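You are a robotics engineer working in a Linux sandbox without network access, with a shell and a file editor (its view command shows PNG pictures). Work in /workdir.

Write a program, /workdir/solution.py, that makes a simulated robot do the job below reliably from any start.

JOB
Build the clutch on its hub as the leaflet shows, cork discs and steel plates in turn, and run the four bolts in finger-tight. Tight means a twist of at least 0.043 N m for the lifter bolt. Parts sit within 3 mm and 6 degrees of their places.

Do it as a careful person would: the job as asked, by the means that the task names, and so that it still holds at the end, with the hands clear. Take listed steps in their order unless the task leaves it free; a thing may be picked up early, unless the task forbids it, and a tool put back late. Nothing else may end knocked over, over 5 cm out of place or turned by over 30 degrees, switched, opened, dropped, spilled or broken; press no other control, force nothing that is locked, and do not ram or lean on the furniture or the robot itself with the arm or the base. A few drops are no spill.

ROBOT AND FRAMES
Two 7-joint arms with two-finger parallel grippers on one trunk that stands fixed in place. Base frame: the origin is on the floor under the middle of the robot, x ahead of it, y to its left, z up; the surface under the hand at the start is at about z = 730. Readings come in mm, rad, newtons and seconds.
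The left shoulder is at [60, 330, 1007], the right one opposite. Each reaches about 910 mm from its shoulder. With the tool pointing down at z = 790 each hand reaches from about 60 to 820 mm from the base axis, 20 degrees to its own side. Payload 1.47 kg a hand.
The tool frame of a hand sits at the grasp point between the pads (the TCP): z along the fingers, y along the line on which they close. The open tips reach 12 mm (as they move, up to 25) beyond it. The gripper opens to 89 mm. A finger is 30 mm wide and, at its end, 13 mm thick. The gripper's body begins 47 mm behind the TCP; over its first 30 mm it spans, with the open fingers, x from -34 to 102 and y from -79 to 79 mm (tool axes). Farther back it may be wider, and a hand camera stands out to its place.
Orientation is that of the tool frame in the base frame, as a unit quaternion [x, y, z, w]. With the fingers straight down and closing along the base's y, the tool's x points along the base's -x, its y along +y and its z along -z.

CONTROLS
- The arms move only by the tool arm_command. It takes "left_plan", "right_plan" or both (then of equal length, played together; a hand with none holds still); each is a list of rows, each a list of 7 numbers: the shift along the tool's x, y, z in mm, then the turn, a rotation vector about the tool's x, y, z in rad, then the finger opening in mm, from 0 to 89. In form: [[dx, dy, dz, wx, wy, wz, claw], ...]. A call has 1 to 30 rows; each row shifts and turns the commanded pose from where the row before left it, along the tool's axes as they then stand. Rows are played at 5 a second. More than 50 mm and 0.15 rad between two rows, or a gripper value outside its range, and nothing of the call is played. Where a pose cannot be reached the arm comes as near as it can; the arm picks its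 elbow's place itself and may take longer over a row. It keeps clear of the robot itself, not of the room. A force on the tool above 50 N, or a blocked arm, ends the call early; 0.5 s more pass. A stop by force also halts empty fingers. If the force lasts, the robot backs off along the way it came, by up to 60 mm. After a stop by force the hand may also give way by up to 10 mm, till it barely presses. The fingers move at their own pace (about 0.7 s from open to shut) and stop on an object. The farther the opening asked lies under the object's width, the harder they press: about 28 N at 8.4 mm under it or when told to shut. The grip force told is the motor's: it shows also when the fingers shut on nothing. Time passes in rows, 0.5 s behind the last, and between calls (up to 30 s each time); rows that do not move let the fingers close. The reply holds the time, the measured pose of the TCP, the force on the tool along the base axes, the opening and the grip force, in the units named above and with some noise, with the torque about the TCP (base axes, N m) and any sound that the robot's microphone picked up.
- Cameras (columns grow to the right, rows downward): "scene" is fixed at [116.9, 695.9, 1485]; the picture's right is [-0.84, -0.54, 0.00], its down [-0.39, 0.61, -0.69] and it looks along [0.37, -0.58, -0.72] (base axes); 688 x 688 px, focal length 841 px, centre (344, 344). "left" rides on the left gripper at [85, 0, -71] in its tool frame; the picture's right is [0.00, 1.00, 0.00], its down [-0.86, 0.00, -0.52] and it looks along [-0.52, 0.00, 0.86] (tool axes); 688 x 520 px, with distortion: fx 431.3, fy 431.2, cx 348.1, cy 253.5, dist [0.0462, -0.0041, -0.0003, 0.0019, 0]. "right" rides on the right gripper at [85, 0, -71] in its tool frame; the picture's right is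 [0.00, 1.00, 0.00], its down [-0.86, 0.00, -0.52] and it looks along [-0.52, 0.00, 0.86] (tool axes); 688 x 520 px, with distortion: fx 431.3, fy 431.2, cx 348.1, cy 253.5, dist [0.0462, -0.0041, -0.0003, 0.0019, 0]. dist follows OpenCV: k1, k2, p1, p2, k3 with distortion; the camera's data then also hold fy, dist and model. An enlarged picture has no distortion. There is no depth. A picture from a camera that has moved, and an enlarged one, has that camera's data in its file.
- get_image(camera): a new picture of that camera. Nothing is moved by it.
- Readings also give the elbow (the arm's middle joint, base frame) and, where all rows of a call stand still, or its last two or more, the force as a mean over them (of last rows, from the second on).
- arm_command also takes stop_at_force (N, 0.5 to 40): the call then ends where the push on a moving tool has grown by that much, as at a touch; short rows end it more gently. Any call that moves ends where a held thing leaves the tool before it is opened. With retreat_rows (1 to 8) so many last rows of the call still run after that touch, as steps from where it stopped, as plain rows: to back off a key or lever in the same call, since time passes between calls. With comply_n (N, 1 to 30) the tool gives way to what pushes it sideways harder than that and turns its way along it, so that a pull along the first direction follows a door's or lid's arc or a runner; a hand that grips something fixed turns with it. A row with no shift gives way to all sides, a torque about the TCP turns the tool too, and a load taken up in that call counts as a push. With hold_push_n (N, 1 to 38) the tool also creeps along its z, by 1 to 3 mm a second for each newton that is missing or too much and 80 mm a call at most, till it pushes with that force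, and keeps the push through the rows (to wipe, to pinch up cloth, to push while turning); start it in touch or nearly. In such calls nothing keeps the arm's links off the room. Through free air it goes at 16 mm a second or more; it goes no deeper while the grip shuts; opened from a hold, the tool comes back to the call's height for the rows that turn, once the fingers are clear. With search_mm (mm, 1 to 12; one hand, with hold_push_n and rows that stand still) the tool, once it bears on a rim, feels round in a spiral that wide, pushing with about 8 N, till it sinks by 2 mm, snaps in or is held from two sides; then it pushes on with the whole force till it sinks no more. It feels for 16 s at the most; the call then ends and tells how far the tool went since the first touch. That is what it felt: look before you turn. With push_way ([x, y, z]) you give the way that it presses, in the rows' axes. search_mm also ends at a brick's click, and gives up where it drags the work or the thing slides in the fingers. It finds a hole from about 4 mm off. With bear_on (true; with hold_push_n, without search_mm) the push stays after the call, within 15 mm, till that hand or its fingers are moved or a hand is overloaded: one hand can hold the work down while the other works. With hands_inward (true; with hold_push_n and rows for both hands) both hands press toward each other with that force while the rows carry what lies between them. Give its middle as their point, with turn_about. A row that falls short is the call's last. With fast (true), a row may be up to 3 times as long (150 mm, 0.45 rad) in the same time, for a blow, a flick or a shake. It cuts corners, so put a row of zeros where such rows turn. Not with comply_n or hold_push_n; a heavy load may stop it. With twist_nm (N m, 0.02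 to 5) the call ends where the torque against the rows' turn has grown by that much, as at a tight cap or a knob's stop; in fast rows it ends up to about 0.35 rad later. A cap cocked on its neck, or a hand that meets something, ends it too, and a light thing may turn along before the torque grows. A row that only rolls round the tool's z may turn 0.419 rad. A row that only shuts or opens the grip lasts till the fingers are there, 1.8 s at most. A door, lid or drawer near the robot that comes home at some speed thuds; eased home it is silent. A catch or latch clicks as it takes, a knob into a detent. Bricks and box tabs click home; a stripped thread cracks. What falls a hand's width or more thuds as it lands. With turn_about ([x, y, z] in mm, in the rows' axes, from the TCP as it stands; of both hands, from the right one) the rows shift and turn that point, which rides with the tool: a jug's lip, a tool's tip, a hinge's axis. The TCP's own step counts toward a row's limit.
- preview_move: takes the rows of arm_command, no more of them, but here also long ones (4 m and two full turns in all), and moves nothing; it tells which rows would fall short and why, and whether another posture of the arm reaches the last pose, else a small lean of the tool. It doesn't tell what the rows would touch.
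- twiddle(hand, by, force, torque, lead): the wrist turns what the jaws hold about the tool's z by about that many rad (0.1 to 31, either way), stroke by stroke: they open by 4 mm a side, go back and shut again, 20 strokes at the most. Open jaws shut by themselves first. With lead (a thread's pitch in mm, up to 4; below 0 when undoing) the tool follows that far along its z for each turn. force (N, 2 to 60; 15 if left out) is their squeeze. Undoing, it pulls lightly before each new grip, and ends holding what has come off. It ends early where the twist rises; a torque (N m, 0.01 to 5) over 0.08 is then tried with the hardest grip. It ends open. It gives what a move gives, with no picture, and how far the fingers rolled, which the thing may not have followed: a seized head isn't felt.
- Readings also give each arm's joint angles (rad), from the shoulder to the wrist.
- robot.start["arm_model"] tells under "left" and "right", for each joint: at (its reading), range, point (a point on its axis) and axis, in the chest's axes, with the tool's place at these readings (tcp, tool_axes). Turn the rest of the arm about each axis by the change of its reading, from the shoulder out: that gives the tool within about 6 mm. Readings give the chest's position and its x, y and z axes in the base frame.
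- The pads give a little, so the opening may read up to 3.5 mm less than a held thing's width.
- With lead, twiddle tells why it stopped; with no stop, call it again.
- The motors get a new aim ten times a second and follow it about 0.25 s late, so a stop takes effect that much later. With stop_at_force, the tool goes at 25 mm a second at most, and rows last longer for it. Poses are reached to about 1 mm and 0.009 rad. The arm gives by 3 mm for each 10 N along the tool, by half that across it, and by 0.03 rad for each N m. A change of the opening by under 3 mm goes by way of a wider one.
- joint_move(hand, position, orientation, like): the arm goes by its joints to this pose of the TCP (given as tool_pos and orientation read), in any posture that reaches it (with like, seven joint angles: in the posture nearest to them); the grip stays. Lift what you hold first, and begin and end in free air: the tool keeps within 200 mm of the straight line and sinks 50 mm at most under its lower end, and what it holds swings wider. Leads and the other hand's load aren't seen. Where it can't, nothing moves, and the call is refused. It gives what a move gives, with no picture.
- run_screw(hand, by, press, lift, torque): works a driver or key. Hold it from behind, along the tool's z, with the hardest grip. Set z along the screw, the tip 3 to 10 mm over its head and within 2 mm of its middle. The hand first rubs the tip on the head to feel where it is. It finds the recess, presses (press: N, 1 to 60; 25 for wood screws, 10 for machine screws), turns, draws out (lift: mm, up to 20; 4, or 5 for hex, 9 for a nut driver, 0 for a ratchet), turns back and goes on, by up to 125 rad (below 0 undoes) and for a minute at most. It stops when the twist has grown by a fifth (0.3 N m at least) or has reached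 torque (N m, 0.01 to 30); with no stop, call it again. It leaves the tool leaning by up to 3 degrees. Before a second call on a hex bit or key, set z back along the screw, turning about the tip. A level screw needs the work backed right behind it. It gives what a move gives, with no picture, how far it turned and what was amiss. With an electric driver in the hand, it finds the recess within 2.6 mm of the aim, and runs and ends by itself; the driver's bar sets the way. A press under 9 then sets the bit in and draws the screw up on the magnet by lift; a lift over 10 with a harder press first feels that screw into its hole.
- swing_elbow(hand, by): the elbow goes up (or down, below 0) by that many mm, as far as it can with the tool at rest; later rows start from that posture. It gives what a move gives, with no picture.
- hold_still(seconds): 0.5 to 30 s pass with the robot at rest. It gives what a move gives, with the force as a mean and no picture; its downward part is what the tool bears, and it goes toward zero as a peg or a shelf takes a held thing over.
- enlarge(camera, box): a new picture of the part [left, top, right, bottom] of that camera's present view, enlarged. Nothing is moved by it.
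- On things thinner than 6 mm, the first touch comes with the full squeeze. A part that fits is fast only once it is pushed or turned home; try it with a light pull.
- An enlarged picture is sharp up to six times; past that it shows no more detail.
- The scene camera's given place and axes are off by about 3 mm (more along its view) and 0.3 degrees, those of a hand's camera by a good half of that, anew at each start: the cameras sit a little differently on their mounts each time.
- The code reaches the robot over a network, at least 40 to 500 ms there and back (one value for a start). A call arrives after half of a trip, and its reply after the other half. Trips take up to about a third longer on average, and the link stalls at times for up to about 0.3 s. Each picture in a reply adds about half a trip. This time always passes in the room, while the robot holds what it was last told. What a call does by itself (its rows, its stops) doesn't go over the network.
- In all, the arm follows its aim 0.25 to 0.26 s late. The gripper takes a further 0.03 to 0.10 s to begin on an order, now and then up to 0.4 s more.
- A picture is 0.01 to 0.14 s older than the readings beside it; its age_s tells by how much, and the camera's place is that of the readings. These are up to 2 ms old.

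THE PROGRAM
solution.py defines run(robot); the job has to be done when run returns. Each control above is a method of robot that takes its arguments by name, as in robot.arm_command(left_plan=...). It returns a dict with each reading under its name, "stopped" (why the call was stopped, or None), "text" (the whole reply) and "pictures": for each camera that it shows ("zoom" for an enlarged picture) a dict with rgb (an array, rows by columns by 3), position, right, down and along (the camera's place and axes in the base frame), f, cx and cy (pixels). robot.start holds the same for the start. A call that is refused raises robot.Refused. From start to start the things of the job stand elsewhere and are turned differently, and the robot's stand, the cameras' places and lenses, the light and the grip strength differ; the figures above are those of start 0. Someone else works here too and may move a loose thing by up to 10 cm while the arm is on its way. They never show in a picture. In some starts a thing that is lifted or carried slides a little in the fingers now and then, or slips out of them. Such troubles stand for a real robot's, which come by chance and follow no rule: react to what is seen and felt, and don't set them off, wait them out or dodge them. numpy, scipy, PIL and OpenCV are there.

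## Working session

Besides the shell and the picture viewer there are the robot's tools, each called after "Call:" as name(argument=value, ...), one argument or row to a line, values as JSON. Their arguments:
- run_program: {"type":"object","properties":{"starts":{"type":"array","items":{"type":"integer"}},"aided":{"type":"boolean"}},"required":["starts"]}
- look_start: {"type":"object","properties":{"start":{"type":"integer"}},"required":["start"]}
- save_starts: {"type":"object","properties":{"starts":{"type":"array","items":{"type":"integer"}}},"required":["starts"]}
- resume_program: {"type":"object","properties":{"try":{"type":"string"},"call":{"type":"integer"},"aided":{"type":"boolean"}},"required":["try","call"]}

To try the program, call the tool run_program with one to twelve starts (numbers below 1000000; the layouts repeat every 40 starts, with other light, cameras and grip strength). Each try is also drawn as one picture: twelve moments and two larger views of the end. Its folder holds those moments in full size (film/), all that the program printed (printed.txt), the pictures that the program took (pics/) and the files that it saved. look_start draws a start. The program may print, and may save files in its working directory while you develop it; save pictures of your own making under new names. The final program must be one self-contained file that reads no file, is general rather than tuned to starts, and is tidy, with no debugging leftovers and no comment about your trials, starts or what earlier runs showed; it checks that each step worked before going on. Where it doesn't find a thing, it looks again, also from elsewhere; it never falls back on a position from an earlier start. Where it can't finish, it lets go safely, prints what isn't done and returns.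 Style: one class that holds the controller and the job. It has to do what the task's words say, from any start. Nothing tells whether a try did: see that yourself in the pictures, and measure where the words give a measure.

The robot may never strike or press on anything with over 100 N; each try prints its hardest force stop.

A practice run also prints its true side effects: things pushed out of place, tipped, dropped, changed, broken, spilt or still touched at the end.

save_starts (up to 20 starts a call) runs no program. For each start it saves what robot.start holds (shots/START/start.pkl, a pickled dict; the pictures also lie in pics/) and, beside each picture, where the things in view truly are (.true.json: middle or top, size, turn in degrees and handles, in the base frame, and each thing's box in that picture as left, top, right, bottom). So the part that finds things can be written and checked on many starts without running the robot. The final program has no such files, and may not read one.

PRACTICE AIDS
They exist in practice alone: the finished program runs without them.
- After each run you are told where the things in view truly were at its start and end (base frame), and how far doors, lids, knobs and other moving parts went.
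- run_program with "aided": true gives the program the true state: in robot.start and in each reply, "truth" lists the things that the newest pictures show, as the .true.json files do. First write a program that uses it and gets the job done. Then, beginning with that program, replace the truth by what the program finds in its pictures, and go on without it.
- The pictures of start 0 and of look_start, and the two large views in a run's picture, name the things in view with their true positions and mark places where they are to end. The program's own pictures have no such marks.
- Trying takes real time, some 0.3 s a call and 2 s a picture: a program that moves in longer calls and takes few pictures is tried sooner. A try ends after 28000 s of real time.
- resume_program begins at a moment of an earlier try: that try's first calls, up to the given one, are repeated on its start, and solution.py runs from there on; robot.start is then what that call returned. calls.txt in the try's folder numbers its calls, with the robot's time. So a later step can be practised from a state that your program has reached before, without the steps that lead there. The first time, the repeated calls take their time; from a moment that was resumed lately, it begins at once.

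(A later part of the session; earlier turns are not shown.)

View /workdir/view/a.png

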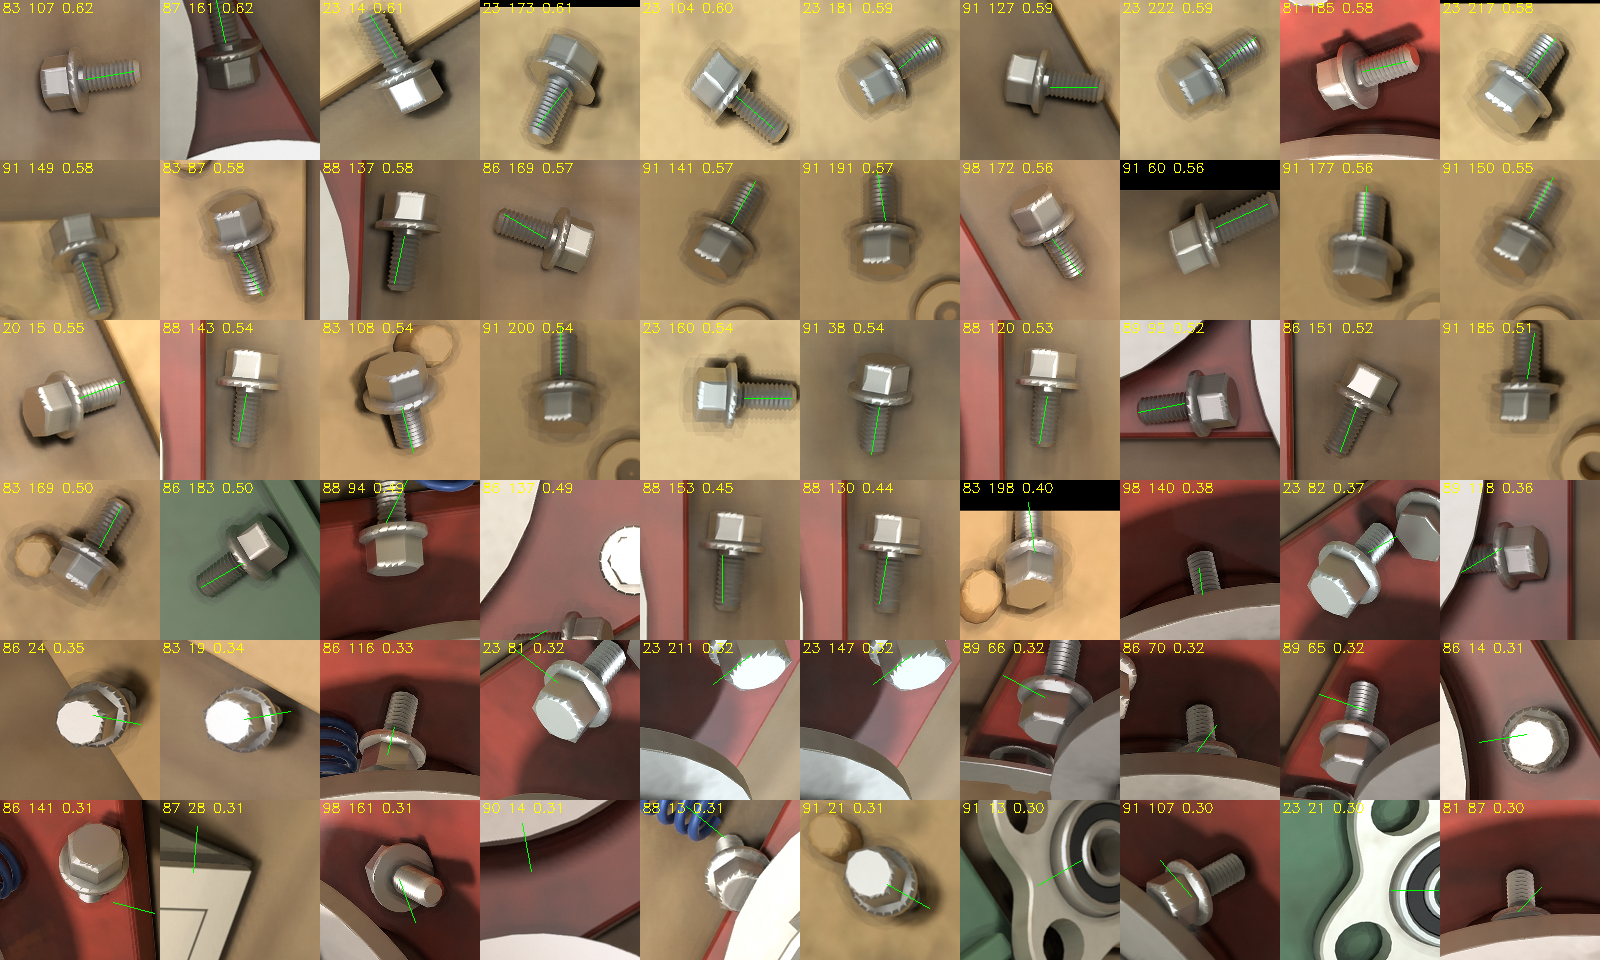

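```bash
cd /workdir; wc -l src/*; ls dev; cat src/a_base.py src/b_shapes.py src/c_fit.py
```

```text
   114 src/a_base.py
   127 src/b_shapes.py
   268 src/c_fit.py
   117 src/d_hand.py
   221 src/e_room.py
   170 src/f_hint.py
   140 src/m_core.py
   180 src/n_travel.py
   158 src/o_find.py
   294 src/p_handle.py
   309 src/q_job.py
  2098 total
__pycache__
bh.py
bh2.py
build.py
cl.sh
e1.py
e2.py
e3.py
e4.py
e5.py
e6.py
e7.py
e8.py
ed.py
fake.py
hooks.py
hubs.pkl
layouts.py
lb.py
lb2.py
lg.sh
lib.py
m_hub.py
m_noise.py
m_parts.py
meas.py
mon.log
mon.sh
mont.py
noise.pkl
off1.py
off2.py
off3.py
prof1.py
q.py
q2.py
reg.py
rib.py
rib2.py
rib3.py
show.py
star1.py
star2.py
surv.py
t1.py
t2.py
t3.py
t4.py
t5.py
t6.py
t7.py
t8.py
t9.py
tests.py
truth.py
under.py
why.py
x1.py
x2.py
x3.py
x4.py
x5.py
x6.py
x7.py
x8.py
xlib.py
"""Builds a multi-plate clutch on its hub with two arms and their hand cameras.

Lengths are in mm, angles in radians unless a name or a docstring says degrees.
A pose is a pair (position, rotation matrix).
"""
from bisect import bisect
from functools import partial
from itertools import chain, islice, product
from operator import attrgetter, itemgetter
from types import SimpleNamespace as Record

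import cv2
import numpy as np
from scipy.spatial.distance import cdist
from scipy.spatial.transform import Rotation

HANDS = ("left", "right")
RINGS, ROUND, SLIM = ("cork", "steel"), ("cork", "steel", "gold"), ("spring", "bolt")
UP = np.array([0.0, 0.0, 1.0])
FINGERS_DOWN = np.diag([-1.0, 1.0, -1.0])
TABLE = 730.0
BOARD_TOP, RIB_TOP = TABLE + 6, TABLE + 13
CRUISE = TABLE + 115
HOVER = 15.0
RELEASE = 5.5
ROLL = 23.0
FINGER_TIGHT = 0.1
OVERVIEW, CLOSE_VIEW = 390.0, 250.0
LIKELY = 0.4
DRAW_BACK = 45.0
SLOPES = (90, 60, 45, 38, 32, 27, 23)
WORK_AREA = np.array([(-140.0, -465.0), (420.0, 520.0)])


# ---------------------------------------------------------------- geometry

def without(things, *left_out):
    return [thing for thing in things if all(thing is not other for other in left_out)]


def other_than(hand):
    return HANDS[1 - HANDS.index(hand)]


def unit(v):
    v = np.asarray(v, float)
    return v / np.maximum(norm(v), 1e-9)[..., None]


def norm(v):
    return np.sqrt(np.einsum("...i,...i->...", v, v))


def turn(vector):
    """Rotation matrix of a rotation vector."""
    return cv2.Rodrigues(np.array(vector, float))[0]


def turn_of(matrix):
    return cv2.Rodrigues(matrix)[0].ravel()


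def about_x(degrees):
    return turn([np.radians(degrees), 0, 0])


def about_y(degrees):
    return turn([0, np.radians(degrees), 0])


def about_z(degrees):
    return turn([0, 0, np.radians(degrees)])


def swing(start, end):
    """The shortest rotation that takes one direction to another."""
    axis = np.cross(unit(start), unit(end))
    if norm(axis) < 1e-9:
        axis = np.cross(unit(start), [0.6, 0.8, 0.0]) * 1e-8
    return turn(unit(axis * 1e6) * np.arctan2(norm(axis), unit(start) @ unit(end)))


def degrees_between(a, b):
    return np.degrees(np.arccos(np.clip(unit(a) @ unit(b), -1, 1)))


def wrap(value, period=360.0):
    return (value + period / 2) % period - period / 2


def heading(v):
    """Degrees from the x axis to a vector, seen from above."""
    return np.degrees(np.arctan2(v[1], v[0]))


def spoke(degrees):
    a = np.radians(degrees)
    return np.stack([np.cos(a), np.sin(a), 0 * a], -1)


def to_world(pose, points):
    return np.asarray(points, float) @ pose[1].T + pose[0]


def to_local(pose, points):
    return (np.asarray(points, float) - pose[0]) @ pose[1]


def compose(outer, inner):
    return to_world(outer, inner[0]), outer[1] @ inner[1]


def inverse(pose):
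    return -pose[1].T @ pose[0], pose[1].T


# ------------------------------------------------------------------ shapes
# A shape has its origin under its middle and z along its axis. It is a set of
# edge points (place, tangent, normal of the wall, +1 for an upper edge or -1
# for a lower one, 1 if the edge looks the same at any turn about z) and a set
# of tubes (x, y, inner radius, outer radius, bottom, top) that hide edges.

def arc(radius, degrees, centre=(0, 0), hole=False):
    """Points of a circle at the given angles, with the normals of its wall."""
    way = spoke(np.asarray(degrees, float).ravel())
    return way * radius + [*centre, 0], -way if hole else way


def circle(radius, count, centre=(0, 0), hole=False):
    return arc(radius, (np.arange(count) + 0.5) * 360 / count, centre, hole)


def repeated(points, normals, count, first=0.0):
    turns = [about_z(first + 360 / count * k) for k in range(count)]
    flat = [np.c_[np.array(a, float), np.zeros(len(a))] for a in (points, normals)]
    return tuple(np.vstack([a @ t.T for t in turns]) for a in flat)


def edge(contour, z, side=1, is_round=False):
    points, normals = contour
    tags = np.tile([side, is_round], (len(points), 1))
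    return np.c_[points + z * UP, np.cross(UP, normals), normals, tags]


def wall(contour, bottom, top, is_round=False):
    return np.vstack([edge(contour, top, 1, is_round), edge(contour, bottom, -1, is_round)])


def shape(edges, tubes, period, flanks=()):
    tubes = np.array(tubes, float)
    return Record(edges=np.vstack(edges), tubes=tubes, period=period, flanks=flanks,
                  radius=(norm(tubes[:, :2]) + tubes[:, 3]).max(), height=tubes[:, 5].max())


def twelfths(*offsets):
    return np.add.outer(np.arange(12) * 30.0, offsets)


def teeth(root, tip, width):
    """Tips and flanks of twelve square teeth."""
    way, half, middle = np.sign(tip - root), width / 2, (root + tip) / 2
    return repeated([(tip, -half / 2), (tip, half / 2), (middle, -half), (middle, half)],
                    [(way, 0), (way, 0), (0, -1), (0, 1)], 12)


def star_rim():
    half = np.array([(20.4, 5), (22.2, 9), (23.2, 14.3), (22.5, 18.7)])
    slant = spoke(np.array([-25.0, -21, 0, 22]))[:, :2]
    return repeated([(19, 0), *half, (21.1, 21.1), *half[:, ::-1]],
                    [(1, 0), *slant, (0.707, 0.707), *slant[:, ::-1]], 4)


def hub_shape():
    sides = ([(58.6, y) for y in range(-60, 61, 15)], [(x, 68.4) for x in range(-48, 49, 16)])
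    edges = [wall(circle(51.8, 60), FLANGE_TOP - 4, FLANGE_TOP, True),
             edge(circle(36.1, 48), DRUM_TOP, 1, True),
             edge(circle(34.2, 48, hole=True), DRUM_TOP, 1, True),
             edge(repeated(sides[0], [(1, 0)] * len(sides[0]), 2), 0),
             edge(repeated(sides[1], [(0, 1)] * len(sides[1]), 2), 0)]
    edges += [edge(circle(3.15, 12, p, hole=True), POST_TOP) for p in POSTS]
    posts = [(*p, 0, 5, 30, POST_TOP) for p in POSTS]
    tubes = [(0, 0, 0, 51.8, FLANGE_TOP - 4, FLANGE_TOP), (0, 0, 34.2, 36.1, FLANGE_TOP, DRUM_TOP),
             (0, 0, 34.2, 39, FLANGE_TOP, DRUM_TOP - 6), (0, 0, 0, 25, 0, FLANGE_TOP),
             *[(*screw, 0, 7.5, 0, 5.5) for screw in SCREWS]]
    return shape(edges, tubes + posts, 180, [(*p, 5, DRUM_TOP + 2, POST_TOP - 2) for p in POSTS])


def bolt_shape():
    corners = [[*(5.77 * spoke(angle) + z * UP), *UP, *spoke(angle + slant), 0, 0]
               for angle in np.arange(30.0, 360, 60) for z, slant in ((15.5, -25), (16.7, 25), (17.9, -25), (19.1, 25))]
    edges = [edge(circle(4.45, 16), 21, 1, True), wall(circle(7, 28), 13, 14.15, True),
             edge(circle(2.8, 14), 0.9, -1, True), corners,
             edge(repeated([(5, -1.73), (5, 0), (5, 1.73)], [(1, 0)] * 3, 6), 20.4)]
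    return shape(edges, [(0, 0, 0, 3, 0, 13), (0, 0, 0, 7, 13, 14.15), (0, 0, 0, 5.2, 14.15, 20.4)], 60,
                 [(0, 0, 2.8, 1, 12)])


def coil(turns=5.5, end=0.9, rise=2.05, radius=6.8, low=1.08):
    """The middle of a spring's wire; the coils at its ends lie closer."""
    along = np.linspace(0, turns, int(turns * 64))
    heights = np.interp(along, [0, end, turns - end, turns], [low, low + rise, 22 - low - rise, 22 - low])
    return radius * spoke(360 * along) + heights[:, None] * UP


COIL, WIRE = coil(), 1.06
POST = 14.85
POSTS = [(POST, POST), (-POST, -POST), (-POST, POST), (POST, -POST)]
SCREWS = list(product((-48, 48), (-58, 58)))
FLANGE, CORK_TEETH, FLANGE_TOP, DRUM_TOP, POST_TOP = 51.8, 57.0, 26.0, 51.8, 71.6
BASE_SIZE, BASE_TOP, BOLT_SEAT = np.array([58.6, 68.4]), TABLE + 8, 61.7
STEPS = [*[(RINGS[k % 2], (0, 0, FLANGE_TOP - 0.2 + 2.22 * k)) for k in range(7)], ("gold", (0, 0, 41.8)),
         *[("spring", (*post, 46.0)) for post in POSTS], ("star", (0, 0, 68.2)), *[("bolt", (*post, 68.0)) for post in POSTS]]
NAMES = {"cork": "cork disc", "steel": "steel plate", "gold": "pressure plate", "spring": "spring",
         "star": "star plate", "bolt": "bolt"}
SHAPES = {
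    "hub": hub_shape(),
    "posts": shape([edge(circle(3.15, 24, p, hole=True), POST_TOP) for p in POSTS],
                   [(*p, 0, 5, 30, POST_TOP) for p in POSTS], 90),
    "cork": shape([edge(arc(50.7, twelfths(3.5, 11, 19, 26.5)), 3, 1, True),
                   edge(circle(40.7, 48, hole=True), 3, 1, True),
                   edge(circle(40.05, 48, hole=True), 2.1, 1, True),
                   edge(circle(40.05, 48, hole=True), 0.7, -1, True),
                   edge(teeth(52, 57, 11.2), 2.3)],
                  [(0, 0, 40.1, 51, 0, 3)], 30),
    "steel": shape([wall(circle(51.1, 72), 0, 2, True),
                    wall(arc(40.2, twelfths(8, 15, 22), hole=True), 0, 2, True),
                    edge(teeth(40.2, 37.3, 6.2), 2)],
                   [(0, 0, 40.2, 51.1, 0, 2)], 30),
    "gold": shape([edge(circle(51.5, 60), 13.4, 1, True), edge(circle(52.9, 60), 12, 1, True),
                   edge(circle(52.9, 60), 1, -1, True),
                   edge(circle(29.7, 40, hole=True), 12.6, 1, True),
                   edge(circle(11.3, 20, hole=True), 3.4, 1, True),
                   *[edge(circle(5.5, 12, p, hole=True), 3.4) for p in POSTS]],
                  [(0, 0, 29.3, 53, 0, 12.4), (0, 0, 11.3, 30, 0, 3.4)], 90),
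    "star": shape([wall(star_rim(), 0.4, 4.7),
                   edge(circle(10.45, 28), 7.5, 1, True), edge(circle(7, 20), 7.5, 1, True),
                   *[edge(circle(5.5, 12, p, hole=True), 5) for p in POSTS]],
                  [(0, 0, 5, 13, 0, 7.7), *[(*p, 5.5, 8.5, 0, 5) for p in POSTS]], 90),
    "spring": shape([wall(circle(6.85, 24), 1.8, 20.2, True)], [(0, 0, 5.7, 8, 0, 22)], 360),
    "bolt": bolt_shape(),
}


# ------------------------------------------------------ pictures and fitting

def make_view(picture):
    """A picture without distortion, with the pose of its camera."""
    u, _, v = np.linalg.svd(np.array([picture["right"], picture["down"], picture["along"]]).T)
    rgb = np.asarray(picture["rgb"])
    return Record(rgb=rgb, pose=(np.array(picture["position"], float), u @ v), focal=picture["f"],
                  centre=np.array([picture["cx"], picture["cy"]]) - 0.5, blurred={},
                  free=np.ones(rgb.shape[:2], np.uint8))


def project(view, points):
    local = to_local(view.pose, points)
    return view.centre + view.focal * local[..., :2] / np.maximum(local[..., 2:], 1.0)


def on_level(view, pixels, z):
    """Where the rays through these pixels meet the height z."""
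    flat = (np.asarray(pixels, float) - view.centre) / view.focal
    rays = np.concatenate([flat, np.ones_like(flat[..., :1])], -1) @ view.pose[1].T
    return view.pose[0] + rays * ((z - view.pose[0][2]) / np.minimum(rays[..., 2], -1e-3))[..., None]


def sample(image, pixels, border=cv2.BORDER_REPLICATE):
    grid = np.asarray(pixels, np.float32)
    rows = grid.reshape(-1, grid.shape[-2] if grid.ndim > 2 else 1, 2)
    values = cv2.remap(image, rows, None, cv2.INTER_LINEAR, borderMode=border)
    return values.reshape(grid.shape[:-1] + image.shape[2:])


def in_sight(view, points):
    """Which points fall inside the picture and beside the fingers."""
    return sample(view.free, project(view, points), cv2.BORDER_CONSTANT) > 0


def log_image(view, blur=0.8):
    if blur not in view.blurred:
        smooth = cv2.GaussianBlur(view.rgb.astype(np.float32), (0, 0), blur)
        view.blurred[blur] = np.log(smooth + 25)
    return view.blurred[blur]


def behind_tubes(points, eye, tubes, skin=0.3):
    """Which points the tubes hide from the eye; a negative skin fattens the tubes."""
    way = eye - points
    x, y, inner, outer, bottom, top = tubes.T[..., None]
    rise = np.where(abs(way[:, 2]) < 1e-6, 1e-6, way[:, 2])
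    ends = np.clip((np.array([bottom + skin, top - skin]) - points[:, 2]) / rise, 0, 1)
    first, last = ends.min(0), ends.max(0)
    start, flat = points[:, 0] - x + 1j * (points[:, 1] - y), way[:, 0] + 1j * way[:, 1] + 1e-6
    near, *far = (abs(start + t * flat) for t in (np.clip(-(start / flat).real, first, last), first, last))
    return ((last > first) & (near < outer - skin) & (np.maximum(*far) > inner + skin)).any(0)


def behind_things(points, view, things, skin=-0.8):
    hidden, centre = np.zeros(len(points), bool), points.mean(0)
    sight, size = unit(view.pose[0] - centre), norm(points - centre).max()
    for thing in things:
        model, offset = SHAPES[thing.kind], thing.pose[0] - centre
        if norm(offset - sight * (offset @ sight)) < size + np.hypot(model.radius, model.height):
            hidden |= behind_tubes(to_local(thing.pose, points), to_local(thing.pose, view.pose[0]), model.tubes, skin)
    return hidden


def spring_envelope(eye):
    """The outline of a spring at any twist: its end coils and the flanks between them."""
    ends = SHAPES["spring"].edges
    sight, sideways = unit(eye - ends[:, :3]), unit(np.cross(ends[:, 3:6], eye - ends[:, :3]))
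    sideways *= WIRE * np.sign(sideways[:, 2:] * ends[:, 9:10] + 1e-9)
    facing = sight[:, 2] * ends[:, 9]
    rims = np.c_[ends[:, :3] + sideways, ends[:, 3:6]][(facing > 0) | ((sight * ends[:, 6:9]).sum(1) > 0)]
    bore = np.c_[ends[:, :3] - sideways, ends[:, 3:6]][facing > 0.45]
    flanks = flank_lines(eye, 0, 0, 7.85, 2, 20) if norm(unit(eye - 11 * UP)[:2]) > 0.3 else rims[:0]
    return np.vstack([rims, bore, flanks])


def spring_coils(eye):
    """Both sides of a spring's wire, where no other coil hides them."""
    middles, tangents = COIL[2::4], np.gradient(COIL, axis=0)[2::4]
    sideways = WIRE * unit(np.cross(tangents, eye - middles))
    points = np.vstack([middles + sideways, middles - sideways])
    sight = unit(eye - points)
    ahead = sight @ COIL.T - (sight * points).sum(1)[:, None]
    apart = (COIL ** 2).sum(1) - 2 * points @ COIL.T + (points ** 2).sum(1)[:, None] - ahead ** 2
    hidden = ((apart < (0.95 * WIRE) ** 2) & (ahead > 0)).any(1)
    return np.c_[points, np.tile(unit(tangents), (2, 1))][~hidden]


def flank_lines(eye, x, y, radius, bottom, top):
    across = unit(np.cross(UP, eye - [x, y, 0])) * radius
    axis = np.outer(np.arange(bottom, top + 0.1, 1.0 if radius < 4 else 1.5), UP) + [x, y, 0]
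    return np.c_[np.vstack([axis - across, axis + across]), np.tile(UP, (2 * len(axis), 1))]


def outline(view, kind, pose, covers=(), round_only=False):
    """Places and tangents of the edges of a shape that the view shows."""
    model = SHAPES[kind]
    eye = to_local(pose, view.pose[0])
    if kind == "spring":
        edges = spring_envelope(eye) if round_only else spring_coils(eye)
    else:
        edges = model.edges[model.edges[:, 10] > 0] if round_only else model.edges
        sight = unit(eye - edges[:, :3])
        edges = edges[(sight[:, 2] * edges[:, 9] > 0) | ((sight * edges[:, 6:9]).sum(1) > 0.1), :6]
        edges = np.vstack([edges] + [flank_lines(eye, *flank) for flank in model.flanks
                                     if abs(unit(eye - [*flank[:2], flank[4]])[2]) < 0.96])
        edges = edges[~behind_tubes(edges[:, :3], eye, model.tubes)]
    points, tangents = to_world(pose, edges[:, :3]), edges[:, 3:] @ pose[1].T
    if not len(points):
        return points, tangents
    seen = in_sight(view, points) & ~behind_things(points, view, covers)
    return points[seen], tangents[seen]


def edge_frames(view, points, tangents, origin):
    """Pixels, their normals, and how far each moves along its normal as the pose changes."""
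    pixels = project(view, points)
    along = unit(project(view, points + 0.1 * tangents) - pixels)
    normals = np.c_[along[:, 1], -along[:, 0]]
    depth = to_local(view.pose, points)[:, 2:]
    slope = np.c_[view.focal * normals, -((pixels - view.centre) * normals).sum(1)] / depth
    slope = slope @ view.pose[1].T
    return pixels, normals, np.c_[slope, np.cross(points - origin, slope)]


def edge_profiles(view, pixels, normals, reach, step):
    """Offsets along the normals, and the contrast found at each."""
    count = int(np.ceil(reach / step)) + 1
    offsets = np.arange(-count, count + 1) * step
    blur = 0.8 if step < 1.1 else 1.6 if step < 2.2 else 3.0
    values = sample(log_image(view, blur), pixels[:, None] + offsets[:, None] * normals[:, None])
    return offsets[1:-1], norm(values[:, 2:] - values[:, :-2]) * (blur + 0.5) / step


def edge_worth(contrast):
    return contrast ** 2 / (contrast ** 2 + 0.15 ** 2)


def nearest_edges(view, pixels, normals, reach):
    """Offset of the best edge near each pixel, and how much it can be trusted."""
    step = max(0.5, reach / 8)
    offsets, contrast = edge_profiles(view, pixels, normals, reach * 1.3, step)
    before, here, after = contrast[:, :-2], contrast[:, 1:-1], contrast[:, 2:]
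    peaks = here * (here >= before) * (here >= after)
    best = (np.sqrt(peaks) * np.exp(-(offsets[1:-1] / reach) ** 2)).argmax(1)
    rows = np.arange(len(best))
    before, here, after = before[rows, best], here[rows, best], after[rows, best]
    shift = np.clip(0.5 * (before - after) / (before - 2 * here + after - 1e-6), -0.5, 0.5)
    return offsets[1 + best] + shift * step, edge_worth(peaks[rows, best])


def moved(pose, change):
    return pose[0] + change[:3], turn(change[3:]) @ pose[1]


def change_between(start, end):
    return np.r_[end[0] - start[0], turn_of(end[1] @ start[1].T)]


def spread(across, upward, tilt, twist):
    """Covariance of a pose from deviations in mm and degrees."""
    return np.diag(np.r_[across, across, upward, np.radians([tilt, tilt, twist])] ** 2)


def pixels_per_mm(view, point):
    return view.focal / max(to_local(view.pose, point)[2], 20.0)


def camera_doubt(view, thing):
    """How far a camera that is not quite where it should be may misplace a thing."""
    error = 0.6 + 0.005 * norm(view.pose[0] - thing.pose[0])
    return spread(error, error, 1.2, 1.2)


def search_pose(view, kind, pose, doubt, covers, round_only):
    """Random search, coarse to fine, for the pose whose edges lie on the most contrast."""
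    random = np.random.default_rng(0)
    root = np.linalg.cholesky(doubt)
    for scale in (1.0, 0.4, 0.15):
        points, tangents = outline(view, kind, pose, covers, round_only)
        if len(points) < 12:
            break
        pixels, normals, slopes = edge_frames(view, points, tangents, pose[0])
        slopes = slopes @ root * scale
        reach = min(3 * norm(slopes).max(), 120)
        if reach < 2.5:
            break
        step = max(0.7, reach / 22)
        offsets, contrast = edge_profiles(view, pixels, normals, reach, step)
        worth = edge_worth(contrast) + 0.25 * np.minimum(contrast, 1)
        worth[:, [0, -1]] = 0
        grid = np.mgrid[-3:3:41j, -3:3:41j].reshape(2, -1).T @ np.linalg.svd(slopes, False)[2][:2]
        trials, rows = np.vstack([grid, random.normal(size=(2000, 6))]), np.arange(len(points))
        for jitter in (0.3, 0.18, 0.1, 0.05, 0):
            columns = np.rint((trials @ slopes.T - offsets[0]) / step).astype(int)
            scores = worth[rows, np.clip(columns, 0, len(offsets) - 1)].mean(1)
            elite = trials[np.argsort(0.004 * (trials ** 2).sum(1) - scores)[:25]]
            trials = np.vstack([elite, np.repeat(elite, 24, 0) + jitter * random.normal(size=(600, 6))])
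        pose = moved(pose, root @ elite[0] * scale)
    return pose


def share_met(view, pixels, normals, met):
    """The share of edges that the picture shows running the right way, in the direction where it is least."""
    ways = 1.2 * np.stack([normals, normals[:, ::-1] * [1, -1]], 1)
    across, along = norm(sample(log_image(view, 1.6), pixels[:, None] + ways)
                         - sample(log_image(view, 1.6), pixels[:, None] - ways)).T
    met = met * np.exp(-(np.arctan2(along, across) / 0.6) ** 4)
    shares = np.linalg.solve(normals.T @ normals + 1e-3 * np.eye(2), normals.T @ (normals * met[:, None]))
    return np.linalg.eigvals(shares).real.min() * min(1, len(met) / 30)


def polish_pose(view, kind, pose, prior, doubt, covers, round_only=False):
    """Robust least squares on the nearest edges; the score is the share of edges that are met."""
    weight = np.linalg.inv(doubt)
    fine = 0.5 + 0.12 * pixels_per_mm(view, pose[0])
    for reach in fine * np.array([3.0, 2.2, 1.6, 1.6]):
        points, tangents = outline(view, kind, pose, covers, round_only)
        if len(points) < 12:
            return Record(kind=kind, pose=pose, doubt=doubt, score=0.0, proof=0.0)
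        pixels, normals, slopes = edge_frames(view, points, tangents, pose[0])
        offsets, trust = nearest_edges(view, pixels, normals, reach)
        change, strayed = np.zeros(6), change_between(prior, pose)
        for _ in range(4):
            misses = offsets - slopes @ change
            weights = trust / (1 + (misses / (0.4 * reach)) ** 2) ** 2 / (1.5 * fine) ** 2
            system = slopes.T @ (slopes * weights[:, None]) + weight
            change = np.linalg.solve(system, slopes.T @ (weights * offsets) - weight @ strayed)
        pose = moved(pose, change)
    met = trust * np.exp(-0.5 * (misses / fine) ** 2)
    return Record(kind=kind, pose=pose, doubt=np.linalg.inv(system), score=met.sum() / max(len(met), 30),
                  proof=share_met(view, pixels + offsets[:, None] * normals, normals, met))


def best_twist(view, kind, pose, covers):
    """The turn about a shape's own axis at which its edges fit best."""
    period = SHAPES[kind].period
    reach = 1 + 0.6 * pixels_per_mm(view, pose[0])
    best = (-1.0, pose)
    for angle in np.arange(24) * period / 24 - period / 2:
        trial = (pose[0], pose[1] @ about_z(angle))
        points, tangents = outline(view, kind, trial, covers)
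        if len(points) >= 12:
            offsets, trust = nearest_edges(view, *edge_frames(view, points, tangents, pose[0])[:2], reach)
            score = (trust * np.exp(-(offsets / reach) ** 2)).mean()
            if score > best[0]:
                best = (score, trial)
    return best[1]


def fit(view, kind, pose, doubt, covers=(), any_twist=False):
    """The thing of this kind that the view shows near a pose."""
    found = search_pose(view, kind, pose, doubt, covers, any_twist)
    if any_twist:
        rough = polish_pose(view, kind, found, pose, doubt, covers, True)
        if rough.score < 0.6 * LIKELY:
            return rough
        twisted = best_twist(view, kind, rough.pose, covers)
        pose = (pose[0], pose[1] @ rough.pose[1].T @ twisted[1])
        found = search_pose(view, kind, twisted, 2 * rough.doubt + spread(0.4, 0.6, 1, 1), covers, False)
    return polish_pose(view, kind, found, pose, doubt, covers)


def convincing(found, extra=0.0):
    """Whether a fit is good enough; a bolt has so few edges that it has to prove more."""
    return found.score > LIKELY + extra and (found.kind != "bolt" or found.proof > 0.3 + extra)
```

```bash
cd /workdir; cat src/f_hint.py; cat dev/lb2.py; cat dev/lb.py
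```

```text
# ------------------------------------------------------------------ finding
# The bench is mapped on a grid. A tint is the logarithm of red and of blue against green.

CELL = 2.0
GRID = np.moveaxis(np.mgrid[150:1000:CELL, -760:620:CELL], 0, -1)
PART_LEVEL = TABLE + 13
TINTS = {"wood": (0.2, -0.29), "grey": (0.05, -0.08), "yellow": (0.26, -0.54), "green": (-0.2, -0.22),
         "blue": (-0.13, 0.13), "navy": (-0.2, 0.42), "red": (0.62, -0.14)}
# How a loose part may lie: its tilt, the step between the headings to try and the doubt in its tilt, in degrees.
LIES = {"cork": [(0, 360, 6)], "steel": [(0, 360, 6)], "gold": [(0, 360, 6)], "star": [(0, 360, 7), (18, 60, 7)],
        "spring": [(0, 360, 2), (90, 30, 6), (45, 60, 15)],
        "bolt": [(0, 360, 2), (180, 360, 2), (72, 30, 6), (100, 30, 6), (18, 60, 6), (40, 60, 12)]}


def disc(radius):
    size = 2 * int(radius / CELL) + 1
    return cv2.getStructuringElement(cv2.MORPH_ELLIPSE, (size, size))


def opened(mask, radius):
    return cv2.morphologyEx(mask.astype(np.uint8), cv2.MORPH_OPEN, disc(radius)) > 0


def closed(mask, radius):
    return ~opened(~mask, radius)


def cells_of(points):
    cells = np.rint((np.reshape(points, (-1, 3))[:, :2] - GRID[0, 0]) / CELL).astype(int)
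    return tuple(np.clip(cells, 0, np.array(GRID.shape[:2]) - 1).T)


def footprint(points, margin):
    """The cells within a margin of these points."""
    mask = np.zeros(GRID.shape[:2], np.uint8)
    mask[cells_of(points)] = 1
    return cv2.dilate(mask, disc(margin)) > 0


def plan_of(view, z):
    """A view laid on the grid at a height: its colours, its edges, and which surface each cell seems to be.

    An edge is a complex number with twice its direction as the phase.
    """
    pixels = project(view, np.dstack([GRID, np.full(GRID.shape[:2], z)]))
    blur = round(max(0.8, 0.6 * pixels_per_mm(view, on_level(view, view.centre, z))), 1)
    image, shown = sample(log_image(view, blur), pixels), sample(view.free, pixels, cv2.BORDER_CONSTANT) > 0
    colour = np.log(np.exp(image) - 19)
    tint = colour[..., [0, 2]] - colour[..., [1]]
    woody = shown & (norm(tint - TINTS["wood"]) < 0.15)
    if woody.sum() > 500:
        tint += TINTS["wood"] - np.median(tint[woody], 0)
    labels = np.argmin([norm(tint - np.float32(reference)) for reference in TINTS.values()], 0)
    dx, dy = (cv2.Sobel(image, cv2.CV_32F, a, b) / 4 for a, b in ((0, 1), (1, 0)))
    edges = ((dx + 1j * dy) ** 2).sum(-1)
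    edges *= cv2.erode(shown.astype(np.uint8), disc(CELL)) / (abs(edges) + 0.15 ** 2)
    return Record(view=view, z=z, light=image.mean(-1), tint=tint, shown=shown, edges=edges,
                  **{name: shown & (labels == k) for k, name in enumerate(TINTS)})


def explained_by(plan, things, margin):
    """The cells on which these things appear."""
    points = np.vstack([np.zeros((0, 3))] + [skin(thing) for thing in things])
    return footprint(on_level(plan.view, project(plan.view, points), plan.z), margin)


def ground_in(plan, things):
    """For each cell the height of the bench, a board or a rib; ribs show as thin light lines."""
    bare = plan.shown & ~explained_by(plan, things, 3)
    painted, wooden = (cv2.GaussianBlur(np.float32(mask & bare), (0, 0), 2)
                       for mask in (plan.yellow | plan.green | plan.blue | plan.navy, plan.wood))
    board = painted > wooden
    lines = cv2.morphologyEx(np.where(bare, plan.light, plan.light.max()), cv2.MORPH_TOPHAT, disc(4)) * bare
    lines = np.uint8(lines > np.where(cv2.erode(np.uint8(board), disc(4)), 0.06, 0.16))
    _, labels, sizes, _ = cv2.connectedComponentsWithStats(lines)
    ribs = cv2.dilate(lines * (sizes[labels, cv2.CC_STAT_AREA] > 5), disc(2)) > 0
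    return np.select([ribs, board], [RIB_TOP, BOARD_TOP], TABLE)


def on_circles(values, radii, width, waves=0):
    """For each cell, the mean of the values on circles round it, weighted by a wave along them."""
    offsets = np.add.outer(np.arange(-36, 37), 1j * np.arange(-36, 37)) * CELL
    band = sum(np.exp(-0.5 * ((abs(offsets) - radius) / width) ** 2) / radius for radius in radii)
    kernel = band / band.sum() * np.exp(1j * waves * np.angle(offsets))
    parts = (np.real, np.imag) if waves else (np.real,)
    return sum(cv2.filter2D(np.float32(part(values)), -1, np.float32(part(kernel))) for part in parts)


def peaks_of(plan, response, least, apart):
    cells = np.nonzero((response > least) & (response >= cv2.dilate(response, disc(apart))))
    log('peaks', np.c_[GRID[cells], 100 * response[cells]].round().astype(int).tolist()[:12])  #D
    return [np.r_[cell, plan.z] for cell in GRID[cells][np.argsort(-response[cells])]]


def hub_hints(plan):
    """Middles of grey discs with red round them, most likely first."""
    return peaks_of(plan, on_circles(plan.red, (62,), 4) * on_circles(plan.grey, (12, 28, 42), 5), 0.08, 30)


def round_hints(plan, things, allowed):
    """Middles of what may be plates (two circles) or cork discs (a reddish band) other than these things."""
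    new = plan.shown & ~explained_by(plan, things, 3)
    redness = cv2.morphologyEx(cv2.blur(plan.tint @ np.float32([1, 0.5]), (2, 2)), cv2.MORPH_TOPHAT, disc(10))
    edges, band = plan.edges * new, np.minimum(redness / 0.16, 1) * new
    response = np.max([on_circles(edges, (40.4, 51), 1.6, 2), on_circles(edges, (31, 54.5), 1.6, 2),
                       on_circles(band, (45.5,), 2) - on_circles(band, (33, 58), 2)], 0)
    return peaks_of(plan, response * allowed, 0.27, 6)


def star_hints(plan, allowed):
    """Middles of dark rings the size of the star plate's bearing with metal round them."""
    darkness = on_circles(plan.light, (13,), 1) - on_circles(plan.light, (8,), 1)
    return peaks_of(plan, darkness * on_circles(plan.grey, (4, 8, 11), 1.5) * allowed, 0.36, 16)


def patch_hints(plan, things, allowed, kind):
    """Middles of patches with the colour and size of a spring or bolt; the things begin with the hub."""
    base = norm(GRID - on_level(plan.view, project(plan.view, things[0].pose[0]), plan.z)[:2]) < FLANGE
    if kind == "spring":
        mask = closed((plan.navy | plan.blue & base) & ~explained_by(plan, things[1:], 3), 8)
    else:
        mask = opened((plan.grey | plan.wood & base) & ~explained_by(plan, things, 4), CELL)
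    glints = base | (plan.light > np.median(plan.light[plan.shown]) + 0.3) | (kind == "spring")
    count, labels = cv2.connectedComponents((mask & allowed).astype(np.uint8))
    patches = sorted((np.nonzero(labels == label) for label in range(1, count)), key=lambda cells: -len(cells[0]))
    return [np.r_[GRID[cells].mean(0), plan.z] for cells in patches
            if 8 <= len(cells[0]) <= 350 and plan.light[cells].std() > 0.07 and glints[cells].any()]


def first_guess(view, kind, axes, point, floor, covers):
    """The pose on a floor at which what shows of a part appears in the direction of a point."""
    points, pixel = SURFACES[kind][::3] @ axes.T, project(view, point)
    lift = floor - points[:, 2].min()
    origin = np.r_[on_level(view, pixel, lift + points[:, 2].mean())[:2] - points[:, :2].mean(0), lift]
    for _ in range(3 if kind in SLIM else 0):
        shown = (points + origin)[~behind_things(points + origin, view, covers[:1])]
        if len(shown):
            origin += 0.8 * (on_level(view, pixel, shown[:, 2].mean()) - shown.mean(0))
    return origin, axes


def recognise(view, point, kinds, floor, covers):
    """The part of one of these kinds that a view shows best in the direction of a point; the covers begin with the hub."""
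    ray = np.r_[(view.pose[0] - point) / (view.pose[0] - point)[2], 0, 0, 0]
    sheltered = kinds[0] in SLIM and norm((point - covers[0].pose[0])[:2]) < FLANGE
    fits = []
    for kind in kinds:
        for tilt, step, doubt in LIES[kind]:
            prior = spread(2.5, 0.7, doubt, 0.4 * step if 20 < tilt < 160 else 3) + 4.5 ** 2 * np.outer(ray, ray)
            depths = (0, 3, 6, 9) if sheltered and kind == "bolt" and not tilt else (0,)
            for angle, deeper in product(range(0, 180 if tilt == 90 else 360, step), depths):
                origin, axes = first_guess(view, kind, about_z(angle) @ about_y(tilt), point, floor, covers)
                guess = (origin - deeper * unit(ray[:3] * [1, 1, 0]), axes)
                found = fit(view, kind, guess, spread(1.8, 1, doubt, 3) if deeper else prior, covers, True)
                fits.append((found.score + found.proof - 0.012 * doubt - 0.25 * (sheltered and tilt > 30), found))
            best = max(fits, key=itemgetter(0))[1]
            if convincing(best, 0.2):
                return best
    return best


def lies_on(upper, lower):
    """Whether one thing lies over a part of another."""
    if upper is lower or norm(middle(upper) - middle(lower)) > SHAPES[upper.kind].radius + SHAPES[lower.kind].radius:
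        return False
    tops, bottoms = skin(upper), skin(lower)
    first, second = np.nonzero(cdist(tops[:, :2], bottoms[:, :2]) < 1.5)
    return len(first) > 12 and (tops[first, 2] - bottoms[second, 2]).mean() > 0
from lb import *
def stripes_on(view, pose, lengths, widths, c=0.012):
    along, across = np.meshgrid(np.arange(*lengths, 0.2), np.arange(*widths, 0.2))
    patch = to_world(pose, np.dstack([across, 0*along, along]))
    light = cv2.blur(sample(log_image(view), project(view, patch)).mean(-1), (1, 4))
    ripple = np.tanh((light - cv2.blur(light, (5, 1))) / c)
    phases = 2 * np.pi * along[..., None] * [0.88, 0.94, 1, 1.06, 1.12, 1.18]
    strength = np.hypot(*(cv2.blur(ripple[..., None] * wave(phases), (41, 1), borderType=cv2.BORDER_CONSTANT) for wave in (np.cos, np.sin))).max(-1)
    return patch, cv2.blur(strength, (9, 17))
def stripes_near(view, point):
    best=(0,)
    for angle in np.arange(0,180,10):
        patch,s=stripes_on(view,(point,about_z(angle)@about_y(90)@about_z(90)),(-19,19),(-12,12))
        if s.max()>best[0]: best=(s.max(),angle,patch,s)
    weight = np.maximum(best[3] - 0.7 * best[0], 0)
    return (best[2] * weight[..., None]).sum((0, 1)) / weight.sum(), best[1], best[0], 0
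if __name__=='__main__':
    D=pickle.load(open('/tmp/boltcases.pk','rb')); t0=time.time()
    R=[(stripes_near(v,c[3]),c,v) for c,v in D]; R.sort(key=lambda r:-r[0][2]); print((time.time()-t0)/len(D))
    print(np.array([r[0][2] for r in R]))
    ims=[]
    for (p,a,s,w),c,v in R[:60]:
        im=crop(v,[],c[3],17,160); u0=project(v,c[3]); sc=160/(34*pixels_per_mm(v,c[3]))
        q=[(project(v,p+k*spoke(a+0.))-u0)*sc+80 for k in (-5,5)]; cv2.line(im,tuple(q[0].astype(int)),tuple(q[1].astype(int)),(0,255,0),1)
        cv2.putText(im,'%s %d %.2f'%(c[0][-2:],c[2],s),(2,12),0,.45,(0,255,255),1); ims.append(im)
    mont(ims,10,'/workdir/view/a.png',160)
from fake import *
import re
def cases(runs,after='CLEAR'):
    out=[]
    for run in runs:
        on=after is None
        for l in open(f'/workdir/runs/{run}/log.txt'):
            on=on or after in l
            m=re.match(r'\[(\d+)/(\d+)\]   hint bolt \[([^\]]*)\] proof (\S+) bolt \[([^\]]*)\] tilt (\S+) yaw (\S+) sc (\S+)',l)
            if m and on: out.append((run,int(m[1]),int(m[2]),np.r_[np.array(m[3].split(),float),PART_LEVEL],float(m[4]),float(m[6]),float(m[8])))
    return out
def crop(view,things,p,half=17,size=400):
    u=project(view,p); h=half*pixels_per_mm(view,p); sc=size/(2*h)
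    M=np.array([[sc,0,size/2-sc*u[0]],[0,sc,size/2-sc*u[1]]]); im=cv2.warpAffine(view.rgb[...,::-1].copy(),M,(size,size),flags=cv2.INTER_CUBIC)
    for t in things:
        P,T=outline(view,t.kind,t.pose)
        for q in project(view,P)@M[:,:2].T+M[:,2]: cv2.circle(im,(int(q[0]*16),int(q[1]*16)),24,(0,255,0),-1,cv2.LINE_AA,4)
    return im
if __name__=='__main__':
    ims=[]
    for run,idx in (('063_start83',[107,108,169]),('063_start23',[104,181,222]),('063_start91',[141,150,191]),('063_start88',[120,130,143])):
        V=runviews(run,idx); C={c[2]:c for c in cases([run])}
        for i,v in V.items():
            c=restore(run,C[i][1]); p=C[i][3]; t0=time.time()
            f=recognise(v,p,('bolt',),TABLE+3,[c.hub])
            im=crop(v,[f],p); cv2.putText(im,'%s %d s%.2f p%.2f t%.0f %.1fs'%(run[-2:],i,f.score,f.proof,degrees_between(f.pose[1][:,2],UP),time.time()-t0),(4,20),0,.6,(0,255,255),2); ims.append(im)
    mont(ims,4,'/workdir/view/a.png',400)
```

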